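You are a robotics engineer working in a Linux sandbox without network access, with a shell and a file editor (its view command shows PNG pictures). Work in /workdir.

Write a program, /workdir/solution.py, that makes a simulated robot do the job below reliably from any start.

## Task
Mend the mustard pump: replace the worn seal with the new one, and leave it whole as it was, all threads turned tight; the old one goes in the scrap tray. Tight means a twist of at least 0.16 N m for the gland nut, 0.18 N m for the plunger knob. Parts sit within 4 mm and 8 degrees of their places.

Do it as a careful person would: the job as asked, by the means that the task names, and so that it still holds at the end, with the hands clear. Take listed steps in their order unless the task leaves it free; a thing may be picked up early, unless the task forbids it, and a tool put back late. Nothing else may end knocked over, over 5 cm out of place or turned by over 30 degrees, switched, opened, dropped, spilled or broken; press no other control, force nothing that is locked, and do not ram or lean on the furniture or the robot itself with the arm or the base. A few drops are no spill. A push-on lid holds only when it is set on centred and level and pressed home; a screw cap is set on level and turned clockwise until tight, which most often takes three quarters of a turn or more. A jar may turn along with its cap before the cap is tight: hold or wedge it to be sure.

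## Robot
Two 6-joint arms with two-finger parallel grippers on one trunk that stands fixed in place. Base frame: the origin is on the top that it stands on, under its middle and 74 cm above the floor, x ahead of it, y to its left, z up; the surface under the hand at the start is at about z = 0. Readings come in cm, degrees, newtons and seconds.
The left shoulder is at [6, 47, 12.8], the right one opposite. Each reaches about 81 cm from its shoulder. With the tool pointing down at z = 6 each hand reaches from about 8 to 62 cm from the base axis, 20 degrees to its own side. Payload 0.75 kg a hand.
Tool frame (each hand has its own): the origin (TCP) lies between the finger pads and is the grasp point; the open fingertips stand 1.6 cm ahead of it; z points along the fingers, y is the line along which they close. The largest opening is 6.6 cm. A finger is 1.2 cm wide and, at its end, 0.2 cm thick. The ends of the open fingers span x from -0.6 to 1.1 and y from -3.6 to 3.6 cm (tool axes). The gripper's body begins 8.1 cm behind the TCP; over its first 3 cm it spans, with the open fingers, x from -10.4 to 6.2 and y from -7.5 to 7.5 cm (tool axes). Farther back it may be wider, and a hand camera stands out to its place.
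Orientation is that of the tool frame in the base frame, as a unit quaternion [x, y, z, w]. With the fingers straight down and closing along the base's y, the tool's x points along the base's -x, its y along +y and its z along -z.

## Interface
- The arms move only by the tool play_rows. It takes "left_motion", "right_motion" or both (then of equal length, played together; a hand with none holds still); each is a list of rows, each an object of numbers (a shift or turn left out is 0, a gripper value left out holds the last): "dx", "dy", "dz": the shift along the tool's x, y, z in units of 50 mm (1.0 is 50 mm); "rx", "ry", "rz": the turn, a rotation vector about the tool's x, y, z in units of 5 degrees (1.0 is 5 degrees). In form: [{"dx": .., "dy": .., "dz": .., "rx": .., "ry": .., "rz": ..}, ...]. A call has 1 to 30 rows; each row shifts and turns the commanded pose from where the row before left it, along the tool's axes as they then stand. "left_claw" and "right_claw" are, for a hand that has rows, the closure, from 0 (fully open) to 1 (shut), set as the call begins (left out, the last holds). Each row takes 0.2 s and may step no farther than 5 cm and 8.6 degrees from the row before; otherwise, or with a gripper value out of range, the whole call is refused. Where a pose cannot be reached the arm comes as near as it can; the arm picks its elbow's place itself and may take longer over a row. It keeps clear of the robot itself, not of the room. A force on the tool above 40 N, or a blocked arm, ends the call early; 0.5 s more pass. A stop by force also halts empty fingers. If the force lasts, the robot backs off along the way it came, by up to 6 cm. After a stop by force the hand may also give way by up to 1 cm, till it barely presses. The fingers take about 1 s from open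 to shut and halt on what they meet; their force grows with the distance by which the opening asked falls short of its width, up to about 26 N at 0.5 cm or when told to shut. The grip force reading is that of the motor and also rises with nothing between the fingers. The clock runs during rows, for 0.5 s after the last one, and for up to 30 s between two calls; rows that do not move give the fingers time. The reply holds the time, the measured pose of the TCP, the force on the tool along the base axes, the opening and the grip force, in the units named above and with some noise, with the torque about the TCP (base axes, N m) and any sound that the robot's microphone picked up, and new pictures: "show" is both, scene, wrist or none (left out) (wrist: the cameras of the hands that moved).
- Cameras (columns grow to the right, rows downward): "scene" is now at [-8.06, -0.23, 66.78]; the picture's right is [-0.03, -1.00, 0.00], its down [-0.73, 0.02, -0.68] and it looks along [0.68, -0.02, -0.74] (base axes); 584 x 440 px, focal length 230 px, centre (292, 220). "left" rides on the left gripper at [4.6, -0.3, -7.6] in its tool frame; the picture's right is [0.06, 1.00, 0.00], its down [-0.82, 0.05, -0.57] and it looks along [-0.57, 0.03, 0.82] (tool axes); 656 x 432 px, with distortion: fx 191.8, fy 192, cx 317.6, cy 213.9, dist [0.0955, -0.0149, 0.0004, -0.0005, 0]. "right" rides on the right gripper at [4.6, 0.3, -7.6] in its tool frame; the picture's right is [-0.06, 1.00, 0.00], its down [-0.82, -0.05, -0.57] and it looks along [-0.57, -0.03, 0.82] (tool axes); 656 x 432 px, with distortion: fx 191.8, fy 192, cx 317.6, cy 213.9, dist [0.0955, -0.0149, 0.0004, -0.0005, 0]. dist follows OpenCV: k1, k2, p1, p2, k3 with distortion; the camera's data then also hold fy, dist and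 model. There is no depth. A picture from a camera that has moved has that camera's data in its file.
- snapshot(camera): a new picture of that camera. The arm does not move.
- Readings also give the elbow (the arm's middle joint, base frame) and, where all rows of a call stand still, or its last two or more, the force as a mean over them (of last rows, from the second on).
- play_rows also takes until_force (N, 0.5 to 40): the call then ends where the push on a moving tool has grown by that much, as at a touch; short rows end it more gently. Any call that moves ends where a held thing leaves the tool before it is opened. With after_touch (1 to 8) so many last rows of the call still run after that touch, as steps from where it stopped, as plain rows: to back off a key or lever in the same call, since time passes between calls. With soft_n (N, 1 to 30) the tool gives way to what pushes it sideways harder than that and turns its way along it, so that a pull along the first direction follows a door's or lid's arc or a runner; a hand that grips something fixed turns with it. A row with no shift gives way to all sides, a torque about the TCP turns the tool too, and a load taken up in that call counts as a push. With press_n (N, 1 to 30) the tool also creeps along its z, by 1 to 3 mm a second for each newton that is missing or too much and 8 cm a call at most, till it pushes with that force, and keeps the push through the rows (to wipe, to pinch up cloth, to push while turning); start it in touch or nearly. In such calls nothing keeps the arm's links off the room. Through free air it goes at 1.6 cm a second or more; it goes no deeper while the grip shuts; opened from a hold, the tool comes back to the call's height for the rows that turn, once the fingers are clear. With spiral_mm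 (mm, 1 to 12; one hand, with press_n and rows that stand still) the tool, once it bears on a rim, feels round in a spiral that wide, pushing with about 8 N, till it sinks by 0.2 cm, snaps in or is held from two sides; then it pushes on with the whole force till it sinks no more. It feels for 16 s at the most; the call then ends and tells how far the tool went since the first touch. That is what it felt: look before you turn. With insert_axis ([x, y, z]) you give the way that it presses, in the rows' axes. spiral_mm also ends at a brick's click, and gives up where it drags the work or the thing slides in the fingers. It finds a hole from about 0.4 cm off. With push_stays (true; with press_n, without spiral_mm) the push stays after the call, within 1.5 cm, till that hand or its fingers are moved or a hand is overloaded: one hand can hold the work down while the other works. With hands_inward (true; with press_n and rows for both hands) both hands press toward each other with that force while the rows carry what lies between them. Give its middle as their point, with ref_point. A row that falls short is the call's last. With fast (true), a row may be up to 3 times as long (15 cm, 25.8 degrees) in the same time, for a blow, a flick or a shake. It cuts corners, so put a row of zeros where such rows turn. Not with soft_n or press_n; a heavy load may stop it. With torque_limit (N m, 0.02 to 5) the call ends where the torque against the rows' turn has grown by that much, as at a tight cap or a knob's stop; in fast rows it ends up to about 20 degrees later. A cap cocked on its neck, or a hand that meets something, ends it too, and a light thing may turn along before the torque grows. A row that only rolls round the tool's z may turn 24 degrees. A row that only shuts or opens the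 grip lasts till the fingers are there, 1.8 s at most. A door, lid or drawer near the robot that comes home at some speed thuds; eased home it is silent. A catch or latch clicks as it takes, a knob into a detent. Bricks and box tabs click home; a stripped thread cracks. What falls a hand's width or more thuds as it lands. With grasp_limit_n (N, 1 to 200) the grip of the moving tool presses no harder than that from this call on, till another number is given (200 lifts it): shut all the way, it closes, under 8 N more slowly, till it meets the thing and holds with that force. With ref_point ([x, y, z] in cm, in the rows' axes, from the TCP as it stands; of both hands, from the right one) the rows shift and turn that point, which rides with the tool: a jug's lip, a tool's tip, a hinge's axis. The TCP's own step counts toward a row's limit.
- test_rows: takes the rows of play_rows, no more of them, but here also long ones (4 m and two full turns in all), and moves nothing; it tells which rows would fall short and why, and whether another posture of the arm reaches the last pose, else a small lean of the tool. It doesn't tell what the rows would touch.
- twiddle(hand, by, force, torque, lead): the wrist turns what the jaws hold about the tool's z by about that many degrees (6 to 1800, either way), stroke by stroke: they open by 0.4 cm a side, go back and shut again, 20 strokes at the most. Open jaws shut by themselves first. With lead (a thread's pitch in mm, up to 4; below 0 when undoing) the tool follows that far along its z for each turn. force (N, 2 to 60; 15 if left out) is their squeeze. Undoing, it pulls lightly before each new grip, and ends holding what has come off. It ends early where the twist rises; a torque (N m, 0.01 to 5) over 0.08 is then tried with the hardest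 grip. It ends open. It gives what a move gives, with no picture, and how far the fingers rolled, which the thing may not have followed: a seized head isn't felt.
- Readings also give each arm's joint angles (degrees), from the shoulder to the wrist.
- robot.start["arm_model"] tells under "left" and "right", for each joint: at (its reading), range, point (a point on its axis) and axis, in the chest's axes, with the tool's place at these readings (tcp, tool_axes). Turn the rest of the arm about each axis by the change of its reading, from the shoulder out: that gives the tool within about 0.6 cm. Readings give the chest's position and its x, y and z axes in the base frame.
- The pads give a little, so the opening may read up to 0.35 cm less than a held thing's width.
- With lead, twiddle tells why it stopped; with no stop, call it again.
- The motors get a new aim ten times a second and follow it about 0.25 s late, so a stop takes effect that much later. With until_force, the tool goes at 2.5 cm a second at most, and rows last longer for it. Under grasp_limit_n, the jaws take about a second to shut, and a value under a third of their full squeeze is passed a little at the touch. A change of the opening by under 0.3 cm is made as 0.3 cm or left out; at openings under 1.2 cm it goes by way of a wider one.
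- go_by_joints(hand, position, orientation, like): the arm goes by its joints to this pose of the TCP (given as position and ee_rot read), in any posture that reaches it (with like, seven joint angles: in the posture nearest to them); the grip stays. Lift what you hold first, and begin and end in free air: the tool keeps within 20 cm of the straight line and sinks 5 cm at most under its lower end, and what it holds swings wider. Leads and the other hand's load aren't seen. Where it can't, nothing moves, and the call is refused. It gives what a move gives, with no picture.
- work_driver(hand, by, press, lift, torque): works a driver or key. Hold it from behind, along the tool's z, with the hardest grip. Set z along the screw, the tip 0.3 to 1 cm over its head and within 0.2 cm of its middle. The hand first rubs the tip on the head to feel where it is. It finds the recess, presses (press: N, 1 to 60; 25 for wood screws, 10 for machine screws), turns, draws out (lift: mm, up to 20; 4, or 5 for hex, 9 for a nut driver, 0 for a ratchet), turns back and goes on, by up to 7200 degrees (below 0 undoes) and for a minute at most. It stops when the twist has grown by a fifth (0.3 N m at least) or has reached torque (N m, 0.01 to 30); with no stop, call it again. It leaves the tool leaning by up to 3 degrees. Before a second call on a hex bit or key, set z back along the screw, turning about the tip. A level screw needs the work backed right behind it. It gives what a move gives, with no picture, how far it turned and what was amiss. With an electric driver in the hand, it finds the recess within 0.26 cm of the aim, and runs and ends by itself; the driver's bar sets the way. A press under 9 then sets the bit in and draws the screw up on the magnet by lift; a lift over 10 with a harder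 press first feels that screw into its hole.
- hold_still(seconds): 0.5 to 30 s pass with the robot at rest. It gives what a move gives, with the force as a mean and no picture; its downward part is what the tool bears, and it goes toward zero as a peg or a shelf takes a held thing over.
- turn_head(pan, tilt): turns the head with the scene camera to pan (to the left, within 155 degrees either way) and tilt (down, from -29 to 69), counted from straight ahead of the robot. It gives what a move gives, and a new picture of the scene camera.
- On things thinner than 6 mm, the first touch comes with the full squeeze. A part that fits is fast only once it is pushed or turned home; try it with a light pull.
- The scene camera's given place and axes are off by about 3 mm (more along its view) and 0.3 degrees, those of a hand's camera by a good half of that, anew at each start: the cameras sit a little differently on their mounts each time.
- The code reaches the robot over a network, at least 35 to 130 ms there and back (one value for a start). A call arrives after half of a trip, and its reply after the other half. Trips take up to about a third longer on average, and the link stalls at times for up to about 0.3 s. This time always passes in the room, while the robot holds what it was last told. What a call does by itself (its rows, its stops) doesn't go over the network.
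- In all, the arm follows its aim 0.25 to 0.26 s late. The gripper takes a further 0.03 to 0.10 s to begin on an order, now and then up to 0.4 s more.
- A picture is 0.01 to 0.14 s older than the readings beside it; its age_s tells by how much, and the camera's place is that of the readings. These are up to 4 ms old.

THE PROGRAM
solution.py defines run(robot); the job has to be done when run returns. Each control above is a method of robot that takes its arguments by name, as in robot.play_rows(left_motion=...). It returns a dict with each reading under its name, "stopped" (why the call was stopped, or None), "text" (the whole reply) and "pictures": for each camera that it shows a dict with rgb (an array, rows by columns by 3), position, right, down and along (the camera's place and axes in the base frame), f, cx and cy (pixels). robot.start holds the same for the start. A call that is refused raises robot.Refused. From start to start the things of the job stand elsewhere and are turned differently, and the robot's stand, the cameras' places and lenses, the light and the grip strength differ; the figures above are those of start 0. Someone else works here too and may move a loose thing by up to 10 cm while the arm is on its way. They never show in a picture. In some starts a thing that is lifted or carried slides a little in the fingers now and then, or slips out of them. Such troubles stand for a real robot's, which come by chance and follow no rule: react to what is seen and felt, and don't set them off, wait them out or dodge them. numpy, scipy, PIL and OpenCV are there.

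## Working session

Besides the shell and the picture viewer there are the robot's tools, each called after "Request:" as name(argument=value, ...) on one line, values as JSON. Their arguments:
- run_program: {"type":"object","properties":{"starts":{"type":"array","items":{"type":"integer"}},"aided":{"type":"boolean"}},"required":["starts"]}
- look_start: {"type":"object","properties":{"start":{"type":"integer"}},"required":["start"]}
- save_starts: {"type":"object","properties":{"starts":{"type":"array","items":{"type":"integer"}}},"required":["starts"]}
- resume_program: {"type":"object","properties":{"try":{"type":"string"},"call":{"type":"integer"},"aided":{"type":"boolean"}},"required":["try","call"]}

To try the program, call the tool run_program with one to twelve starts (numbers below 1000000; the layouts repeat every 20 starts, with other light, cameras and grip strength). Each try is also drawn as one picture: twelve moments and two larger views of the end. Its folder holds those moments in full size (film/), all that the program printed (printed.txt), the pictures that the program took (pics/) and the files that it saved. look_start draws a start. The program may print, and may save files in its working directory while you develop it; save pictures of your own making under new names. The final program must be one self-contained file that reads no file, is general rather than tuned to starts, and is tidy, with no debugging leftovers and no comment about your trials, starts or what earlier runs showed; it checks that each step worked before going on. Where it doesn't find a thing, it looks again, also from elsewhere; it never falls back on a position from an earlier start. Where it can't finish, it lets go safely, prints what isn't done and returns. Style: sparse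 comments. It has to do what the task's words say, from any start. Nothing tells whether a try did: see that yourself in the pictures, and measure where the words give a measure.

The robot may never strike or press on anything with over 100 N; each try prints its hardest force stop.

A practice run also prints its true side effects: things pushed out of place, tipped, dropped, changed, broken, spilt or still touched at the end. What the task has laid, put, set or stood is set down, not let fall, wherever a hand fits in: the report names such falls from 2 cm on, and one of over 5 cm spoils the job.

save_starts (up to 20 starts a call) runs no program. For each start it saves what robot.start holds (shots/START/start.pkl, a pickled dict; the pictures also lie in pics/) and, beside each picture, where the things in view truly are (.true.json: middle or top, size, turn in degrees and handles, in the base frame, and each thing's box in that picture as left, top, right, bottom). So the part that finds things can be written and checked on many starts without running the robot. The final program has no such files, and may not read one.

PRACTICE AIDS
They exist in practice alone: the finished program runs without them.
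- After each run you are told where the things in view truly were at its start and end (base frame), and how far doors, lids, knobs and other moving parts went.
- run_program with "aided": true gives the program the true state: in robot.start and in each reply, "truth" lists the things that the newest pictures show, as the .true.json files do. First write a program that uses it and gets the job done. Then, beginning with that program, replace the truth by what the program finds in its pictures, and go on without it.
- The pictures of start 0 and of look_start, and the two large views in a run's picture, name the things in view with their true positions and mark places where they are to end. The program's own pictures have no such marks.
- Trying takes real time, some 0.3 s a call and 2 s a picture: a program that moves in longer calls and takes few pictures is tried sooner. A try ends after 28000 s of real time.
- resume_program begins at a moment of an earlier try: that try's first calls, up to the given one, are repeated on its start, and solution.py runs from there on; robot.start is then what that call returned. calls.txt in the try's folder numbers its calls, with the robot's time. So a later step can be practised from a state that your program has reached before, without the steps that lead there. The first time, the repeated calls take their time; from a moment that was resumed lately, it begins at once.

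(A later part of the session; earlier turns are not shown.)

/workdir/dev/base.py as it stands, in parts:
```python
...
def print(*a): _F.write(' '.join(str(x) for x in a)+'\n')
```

View /tmp/m.png

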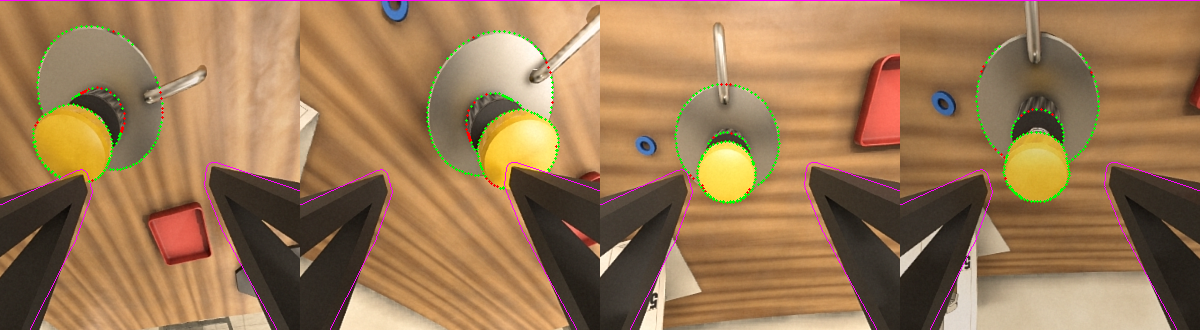

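```bash
cd /workdir/dev; python3 - <<'E'
from ba import *
D=pickle.load(open('/tmp/ba.pkl','rb'))
for k in (1,3):
  for j in (0,13,14,15,16,24,25,26,27): o=D[k]['obs'][j];print(j,o['i'],o['p'],o['q'])
E
sed -n 14,32p ../runs/014_start8/dbg.txt | cut -c1-220
```

```text
0 5 [29.493 -2.868 24.057] [ 62.009  33.979  37.207  -0.082 109.131  62.009]
13 20 [29.46  -2.97  24.453] [  61.904   35.219   34.205    0.097  111.587 -120.606]
14 21 [26.298 -1.256 24.632] [ 65.88   34.9    34.407   0.493 110.905  -7.112]
15 22 [33.636 -5.671 23.883] [ 56.38   34.13   37.301  -0.409 109.976   6.791]
16 23 [29.913 -3.239 25.558] [ 61.412  35.073  32.191  -0.195 112.506   1.911]
24 31 [29.433 -2.808 25.323] [60.325 25.522 49.527  4.409 97.116 60.795]
25 32 [29.501 -2.813 24.936] [ 59.099  43.529  18.122   8.606 122.112  63.374]
26 33 [29.215 -3.339 23.787] [ 63.392  45.09   17.572  -4.19  124.962  60.004]
27 34 [29.258 -2.963 24.816] [ 64.897  29.563  43.664  -7.022 103.681  62.794]
0 7 [29.526  1.81  23.69 ] [ 62.578  38.929  29.025  -0.196 113.024  62.389]
13 22 [29.575  1.961 25.103] [  62.498   39.702   24.629   -0.378  115.541 -119.897]
14 23 [29.555  1.913 25.111] [ 62.365  39.714  24.589   0.171 115.47    0.107]
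15 24 [29.791  1.976 24.483] [ 62.23   40.525  24.395  -0.205 115.869  -0.193]
16 25 [30.087  1.985 24.768] [ 61.787  41.792  21.381   0.207 117.276   0.308]
24 33 [28.74   3.531 23.802] [ 63.801  42.01   23.496  -4.094 122.382  61.801]
25 34 [29.335  2.679 24.66 ] [ 59.572  43.41   18.902   7.897 121.698  64.782]
26 35 [29.531  2.052 25.053] [60.898 28.222 45.506  3.811 99.086 61.515]
27 36 [29.383  1.968 25.061] [ 65.407  32.415  38.321  -7.504 105.52   63.309]
18 r t 38.4 p [28.28 -2.54 24.38] err [-1.22  0.46 -0.12] rot [-0.48 -0.1   3.51] F [4.9 9.1 2.2] w 6.6 0.1 
19 r t 40.8 p [29.38 -2.83 25.01] err [-0.12  0.17  0.51] rot [ 0.74 -0.47  1.12] F [ 7.7 14.7  7.8] w 6.6 0.0 
20 r t 41.8 p [29.46 -2.97 24.45] err [-0.04  0.03 -0.55] rot [-0.85  0.6   0.66] F [ -5.4 -11.3  -5.7] w 6.6 0.0 
21 r t 46.1 p [26.3  -1.26 24.63] err [-3.2   1.74 -0.37] rot [ 0.09  0.49 11.28] F [-1.3 18.9  4.6] w 6.6 0.1 
22 r t 47.0 p [33.64 -5.67 23.88] err [ 3.84 -2.67 -1.12] rot [ -1.39   0.28 -12.13] F [10.6 12.6  8.4] w 6.6 0.1 
23 r t 48.0 p [29.91 -3.24 25.56] err [-0.19 -0.24  0.56] rot [ 0.16 -0.29 -1.86] F [-10.  -22.1 -13.1] w 6.6 0.1 
24 r t 48.8 p [30.09 -3.15 25.41] err [ 0.29 -0.15  0.41] rot [ 0.24 -0.46 -1.39] F [ 2.2 -2.2  6.8] w 6.6 0.0 
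25 r t 49.6 p [29.78 -3.19 24.68] err [ 0.28 -0.19 -0.32] rot [-0.24 -0.08 -0.06] F [16.  22.5  9.1] w 6.6 0.0 
26 r t 50.4 p [29.69 -3.22 25.01] err [ 0.19 -0.52  0.01] rot [-0.57 -0.   -0.28] F [ -8.3 -23.6 -11.9] w 6.6 0.1 
27 r t 51.2 p [29.78 -3.05 24.96] err [ 0.28 -0.05 -0.04] rot [-0.05 -0.09 -0.32] F [9.6 9.  0.8] w 6.6 0.0 
28 r t 52.0 p [29.33 -2.77 24.48] err [-0.17  0.23  0.48] rot [ 1.12 -0.51  0.08] F [13.6 19.1  9.9] w 6.6 0.1 
29 r t 52.8 p [29.31 -2.89 25.01] err [-0.19  0.11  0.01] rot [-0.13 -0.14  0.37] F [ -9.1 -24.5 -14.9] w 6.6 0.0 
30 r t 57.0 p [28.34 -1.98 24.66] err [-1.16  1.02 -0.34] rot [0.47 0.22 3.5 ] F [0.5 2.8 1.4] w 6.6 0.1 
31 r t 59.6 p [29.43 -2.81 25.32] err [-0.07  0.19  0.32] rot [ 0.95 -0.15  0.31] F [10.2 18.1  9.3] w 6.6 0.1 
32 r t 60.8 p [29.5  -2.81 24.94] err [ 0.    0.19 -0.06] rot [ 0.29  0.27 -0.  ] F [-5.1 -7.8 -4. ] w 6.6 0.1 
33 r t 62.6 p [29.21 -3.34 23.79] err [-0.29 -0.34 -1.21] rot [-0.59  0.53  1.47] F [4.9 9.5 3.4] w 6.6 0.0 
34 r t 63.8 p [29.26 -2.96 24.82] err [-0.24  0.04 -0.18] rot [-0.22  0.51  0.19] F [ 8.9 19.   7.5] w 6.6 0.1 
35 r t 67.8 p [ 29.45 -15.08  24.23] err [-0.05 -0.08  0.23] rot [ 0.59 -0.16  0.45] F [ 8.  12.4  5.7] w 6.6 0.0 
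36 r t 69.1 p [ 29.45 -15.13  17.13] err [-0.05 -0.13  0.13] rot [ 0.05 -0.   -0.02] F [0.5 0.9 5. ] w 6.6 0.0 
```

```bash
cd /workdir/dev; for s in 8 11 2; do echo == $s; grep -v pic ../runs/014_start$s/dbg.txt | sed -n '4,19p;27,28p' | cut -c1-130 | sed 's/F \[.*//' ; done; python3 - <<'E'
import pickle
L=pickle.load(open('/workdir/runs/014_start8/log.pkl','rb'))
for i in (20,21,22): print(L[i]['text'])
E
```

```text
== 8
9 r t 15.9 p [29.64 -3.   24.71] err [0.14 0.   0.21] rot [ 0.19 -0.36 -0.32] 
10 r t 18.4 p [28.55 -2.72 24.48] err [-0.95  0.28 -0.02] rot [-0.25  0.5   4.81] 
11 r t 20.9 p [24.   -0.8  24.61] err [-5.5   2.2   0.11] rot [ 0.58  1.46 29.46] 
12 r t 24.1 p [29.67 -2.53 24.09] err [ 0.17  0.47 -0.41] rot [ 0.11 -0.45  0.2 ] 
13 r t 26.8 p [29.5  -3.04 24.38] err [-0.   -0.04 -0.12] rot [-0.54  0.34  0.08] 
14 r t 28.4 p [29.55 -2.84 24.09] err [ 0.05  0.16 -0.41] rot [-0.1   0.37  0.13] 
15 r t 30.7 p [29.54 -3.19 24.19] err [ 0.04 -0.19 -0.31] rot [-0.85  0.18 -0.24] 
16 r t 33.2 p [29.53 -2.85 24.71] err [0.03 0.15 0.21] rot [ 0.45 -0.25  0.13] 
17 r t 35.8 p [30.72 -3.62 24.76] err [ 1.22 -0.62  0.26] rot [ 0.37 -0.11 -3.66] 
18 r t 38.4 p [28.28 -2.54 24.38] err [-1.22  0.46 -0.12] rot [-0.48 -0.1   3.51] 
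19 r t 40.8 p [29.38 -2.83 25.01] err [-0.12  0.17  0.51] rot [ 0.74 -0.47  1.12] 
20 r t 41.8 p [29.46 -2.97 24.45] err [-0.04  0.03 -0.55] rot [-0.85  0.6   0.66] 
21 r t 46.1 p [26.3  -1.26 24.63] err [-3.2   1.74 -0.37] rot [ 0.09  0.49 11.28] 
22 r t 47.0 p [33.64 -5.67 23.88] err [ 3.84 -2.67 -1.12] rot [ -1.39   0.28 -12.13] 
23 r t 48.0 p [29.91 -3.24 25.56] err [-0.19 -0.24  0.56] rot [ 0.16 -0.29 -1.86] 
24 r t 48.8 p [30.09 -3.15 25.41] err [ 0.29 -0.15  0.41] rot [ 0.24 -0.46 -1.39] 
32 r t 60.8 p [29.5  -2.81 24.94] err [ 0.    0.19 -0.06] rot [ 0.29  0.27 -0.  ] 
33 r t 62.6 p [29.21 -3.34 23.79] err [-0.29 -0.34 -1.21] rot [-0.59  0.53  1.47] 
== 11
9 r t 13.2 p [31.7  -3.93 24.63] err [ 2.2  -0.93  0.13] rot [ 0.29 -1.17 -4.6 ] 
10 r t 15.9 p [27.18 -1.98 23.86] err [-2.32  1.02 -0.64] rot [-0.7   0.86  5.39] 
11 r t 18.5 p [29.17 -2.82 24.24] err [-0.33  0.18 -0.26] rot [-0.18  0.31  1.2 ] 
12 r t 21.0 p [29.32 -2.89 24.49] err [-0.18  0.11 -0.01] rot [-0.01  0.05  0.18] 
13 r t 23.4 p [29.47 -2.86 23.9 ] err [-0.03  0.14 -0.6 ] rot [-0.2   0.19 -0.02] 
14 r t 25.1 p [29.44 -3.   24.74] err [-0.06 -0.    0.24] rot [ 0.17 -0.1  -0.04] 
15 r t 27.5 p [29.46 -2.92 24.2 ] err [-0.04  0.08 -0.3 ] rot [ 0.03  0.24 -0.02] 
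16 r t 29.9 p [29.47 -2.99 24.43] err [-0.03  0.01 -0.07] rot [ 0.11  0.14 -0.17] 
17 r t 32.4 p [29.52 -3.11 24.8 ] err [ 0.02 -0.11  0.3 ] rot [ 0.11 -0.25 -0.38] 
18 r t 34.8 p [29.71 -2.98 24.21] err [ 0.21  0.02 -0.29] rot [ 0.28  0.12 -5.32] 
19 r t 36.3 p [29.64 -2.74 23.94] err [ 0.14  0.26 -0.56] rot [  0.06  -0.04 -55.4 ] 
20 r t 37.9 p [29.44 -2.61 24.15] err [-0.06  0.39 -0.85] rot [ -0.    -0.25 -38.32] 
21 r t 40.9 p [29.5  -3.05 25.18] err [ 0.   -0.05  0.18] rot [ 0.16  0.03 -0.33] 
22 r t 41.9 p [29.96 -3.13 24.87] err [ 0.16 -0.13 -0.13] rot [-0.44  0.13 -0.53] 
23 r t 42.8 p [30.16 -3.02 24.83] err [ 0.06 -0.02 -0.17] rot [-0.33  0.28 -0.28] 
24 r t 43.6 p [29.79 -3.01 24.78] err [-0.01 -0.01 -0.22] rot [-0.2   0.01  0.2 ] 
32 r t 56.0 p [29.59 -2.94 24.84] err [ 0.09  0.06 -0.16] rot [-0.25  0.39 -0.26] 
33 r t 57.9 p [30.78 -4.44 23.21] err [ 1.28 -1.44 -1.79] rot [-1.79  0.89 -1.9 ] 
== 2
11 l t 19.5 p [29.45  1.97 24.52] err [-0.05 -0.03  0.02] rot [-0.12 -0.34  0.15] 
12 l t 22.0 p [29.45  1.91 24.19] err [-0.05 -0.09 -0.31] rot [ 0.41  0.11 -0.2 ] 
13 l t 24.5 p [29.48  1.99 24.55] err [-0.02 -0.01  0.05] rot [-0.26  0.05 -0.03] 
14 l t 27.0 p [29.64  2.1  24.31] err [ 0.14  0.1  -0.19] rot [ 0.28 -0.32  0.28] 
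15 l t 29.4 p [29.58  1.87 24.04] err [ 0.08 -0.13 -0.46] rot [0.37 0.26 0.02] 
16 l t 31.3 p [29.55  2.26 24.7 ] err [0.05 0.26 0.2 ] rot [ 0.34 -0.24  0.39] 
17 l t 33.9 p [29.62  1.76 24.6 ] err [ 0.12 -0.24  0.1 ] rot [-0.4  -0.16  0.  ] 
18 l t 36.4 p [29.56  1.91 24.14] err [ 0.06 -0.09 -0.36] rot [-0.02  0.04  0.11] 
19 l t 39.0 p [29.55  2.14 24.45] err [ 0.05  0.14 -0.05] rot [ 0.24 -0.27 -0.06] 
20 l t 41.4 p [29.49  2.01 24.71] err [-0.01  0.01  0.21] rot [-0.07  0.01 -0.29] 
21 l t 43.9 p [29.42  2.05 24.8 ] err [-0.08  0.05  0.3 ] rot [-0.25  0.   -0.06] 
22 l t 44.9 p [29.57  1.96 25.1 ] err [ 0.07 -0.04  0.1 ] rot [ 0.04 -0.32  0.18] 
23 l t 49.3 p [29.56  1.91 25.11] err [ 0.06 -0.09  0.11] rot [-0.31  0.    0.1 ] 
24 l t 50.1 p [29.79  1.98 24.48] err [-0.01 -0.02 -0.52] rot [ 0.74  0.18 -0.2 ] 
25 l t 51.0 p [30.09  1.98 24.77] err [-0.01 -0.02 -0.23] rot [0.27 0.35 0.27] 
26 l t 51.8 p [29.75  1.92 24.75] err [-0.05 -0.08 -0.25] rot [ 0.17 -0.03 -0.18] 
34 l t 65.5 p [29.34  2.68 24.66] err [-0.16  0.68 -0.34] rot [ 0.39 -0.01  1.31] 
35 l t 66.8 p [29.53  2.05 25.05] err [0.03 0.05 0.05] rot [-0.09 -0.26 -0.16] 
time_s: 41.8
left_position: [29.75, 12.39, 33.98]
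left_ee_rot: [-0.066, 0.998, 0.001, 0.009]
left_force: [0.1, 0.0, 0.6]
left_torque: [0.15, 0.19, -0.04]
left_grip_width: 6.6
left_grasp_force: 0.0
left_joint angles: [56.0, 20.0, 0.0, 40.0, -1.2, 119.6, 63.0]
left_elbow: [14.9, 33.9, 38.99]
right_position: [29.46, -2.97, 24.45]
right_ee_rot: [1.0, 0.022, -0.005, 0.007]
right_force: [-5.4, -11.3, -5.7]
right_torque: [-0.07, -0.09, -0.01]
right_grip_width: 6.6
right_grasp_force: 0.0
right_joint angles: [61.9, 35.2, 0.0, 34.2, 0.1, 111.6, -120.6]
right_elbow: [16.4, -27.4, 33.88]
right joints allow a turn about the tool's z of: [290.0, -50.0]
chest position: [0.01, -0.0, 12.81]
chest axes: [[1.0, 0.0, 0.0], [0.0, 1.0, 0.0], [0.0, 0.0, 1.0]]
head pan, tilt: [5.3, 50.0]
stops so far: 1
time_s: 46.1
left_position: [31.2, 13.16, 33.97]
left_ee_rot: [-0.107, 0.994, 0.0, 0.017]
left_force: [5.1, 1.3, -1.8]
left_torque: [0.04, 0.52, 0.37]
left_grip_width: 6.6
left_grasp_force: 0.3
left_joint angles: [54.1, 20.0, 0.0, 40.0, -1.9, 119.0, 65.5]
left_elbow: [15.3, 34.2, 38.99]
right_position: [26.3, -1.26, 24.63]
right_ee_rot: [-0.596, 0.803, 0.003, -0.003]
right_force: [-1.3, 18.9, 4.6]
right_torque: [-0.93, -1.0, 1.17]
right_grip_width: 6.6
right_grasp_force: 0.1
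right_joint angles: [65.9, 34.9, 0.0, 34.4, 0.5, 110.9, -7.1]
right_elbow: [15.0, -26.91, 33.99]
right joints allow a turn about the tool's z of: [170.0, -170.0]
chest position: [0.01, -0.0, 12.81]
chest axes: [[1.0, 0.0, 0.0], [0.0, 1.0, 0.0], [0.0, 0.0, 1.0]]
head pan, tilt: [5.3, 50.0]
stops so far: 1
time_s: 47.0
left_position: [29.89, 12.34, 33.96]
left_ee_rot: [-0.07, 0.997, 0.0, 0.012]
left_force: [-1.6, -0.2, 0.0]
left_torque: [-0.15, -0.25, 0.04]
left_grip_width: 6.6
left_grasp_force: 0.1
left_joint angles: [56.0, 20.0, 0.0, 40.0, -1.4, 119.3, 63.3]
left_elbow: [14.89, 33.79, 39.0]
right_position: [33.64, -5.67, 23.88]
right_ee_rot: [-0.418, 0.908, -0.009, -0.008]
right_force: [10.6, 12.6, 8.4]
right_torque: [-0.14, 0.3, 0.04]
right_grip_width: 6.6
right_grasp_force: 0.1
right_joint angles: [56.4, 34.1, 0.0, 37.3, -0.4, 110.0, 6.8]
right_elbow: [18.0, -28.89, 34.3]
right joints allow a turn about the tool's z of: [160.0, -180.0]
chest position: [0.01, -0.0, 12.81]
chest axes: [[1.0, 0.0, 0.0], [0.0, 1.0, 0.0], [0.0, 0.0, 1.0]]
head pan, tilt: [5.3, 50.0]
stops so far: 1
```

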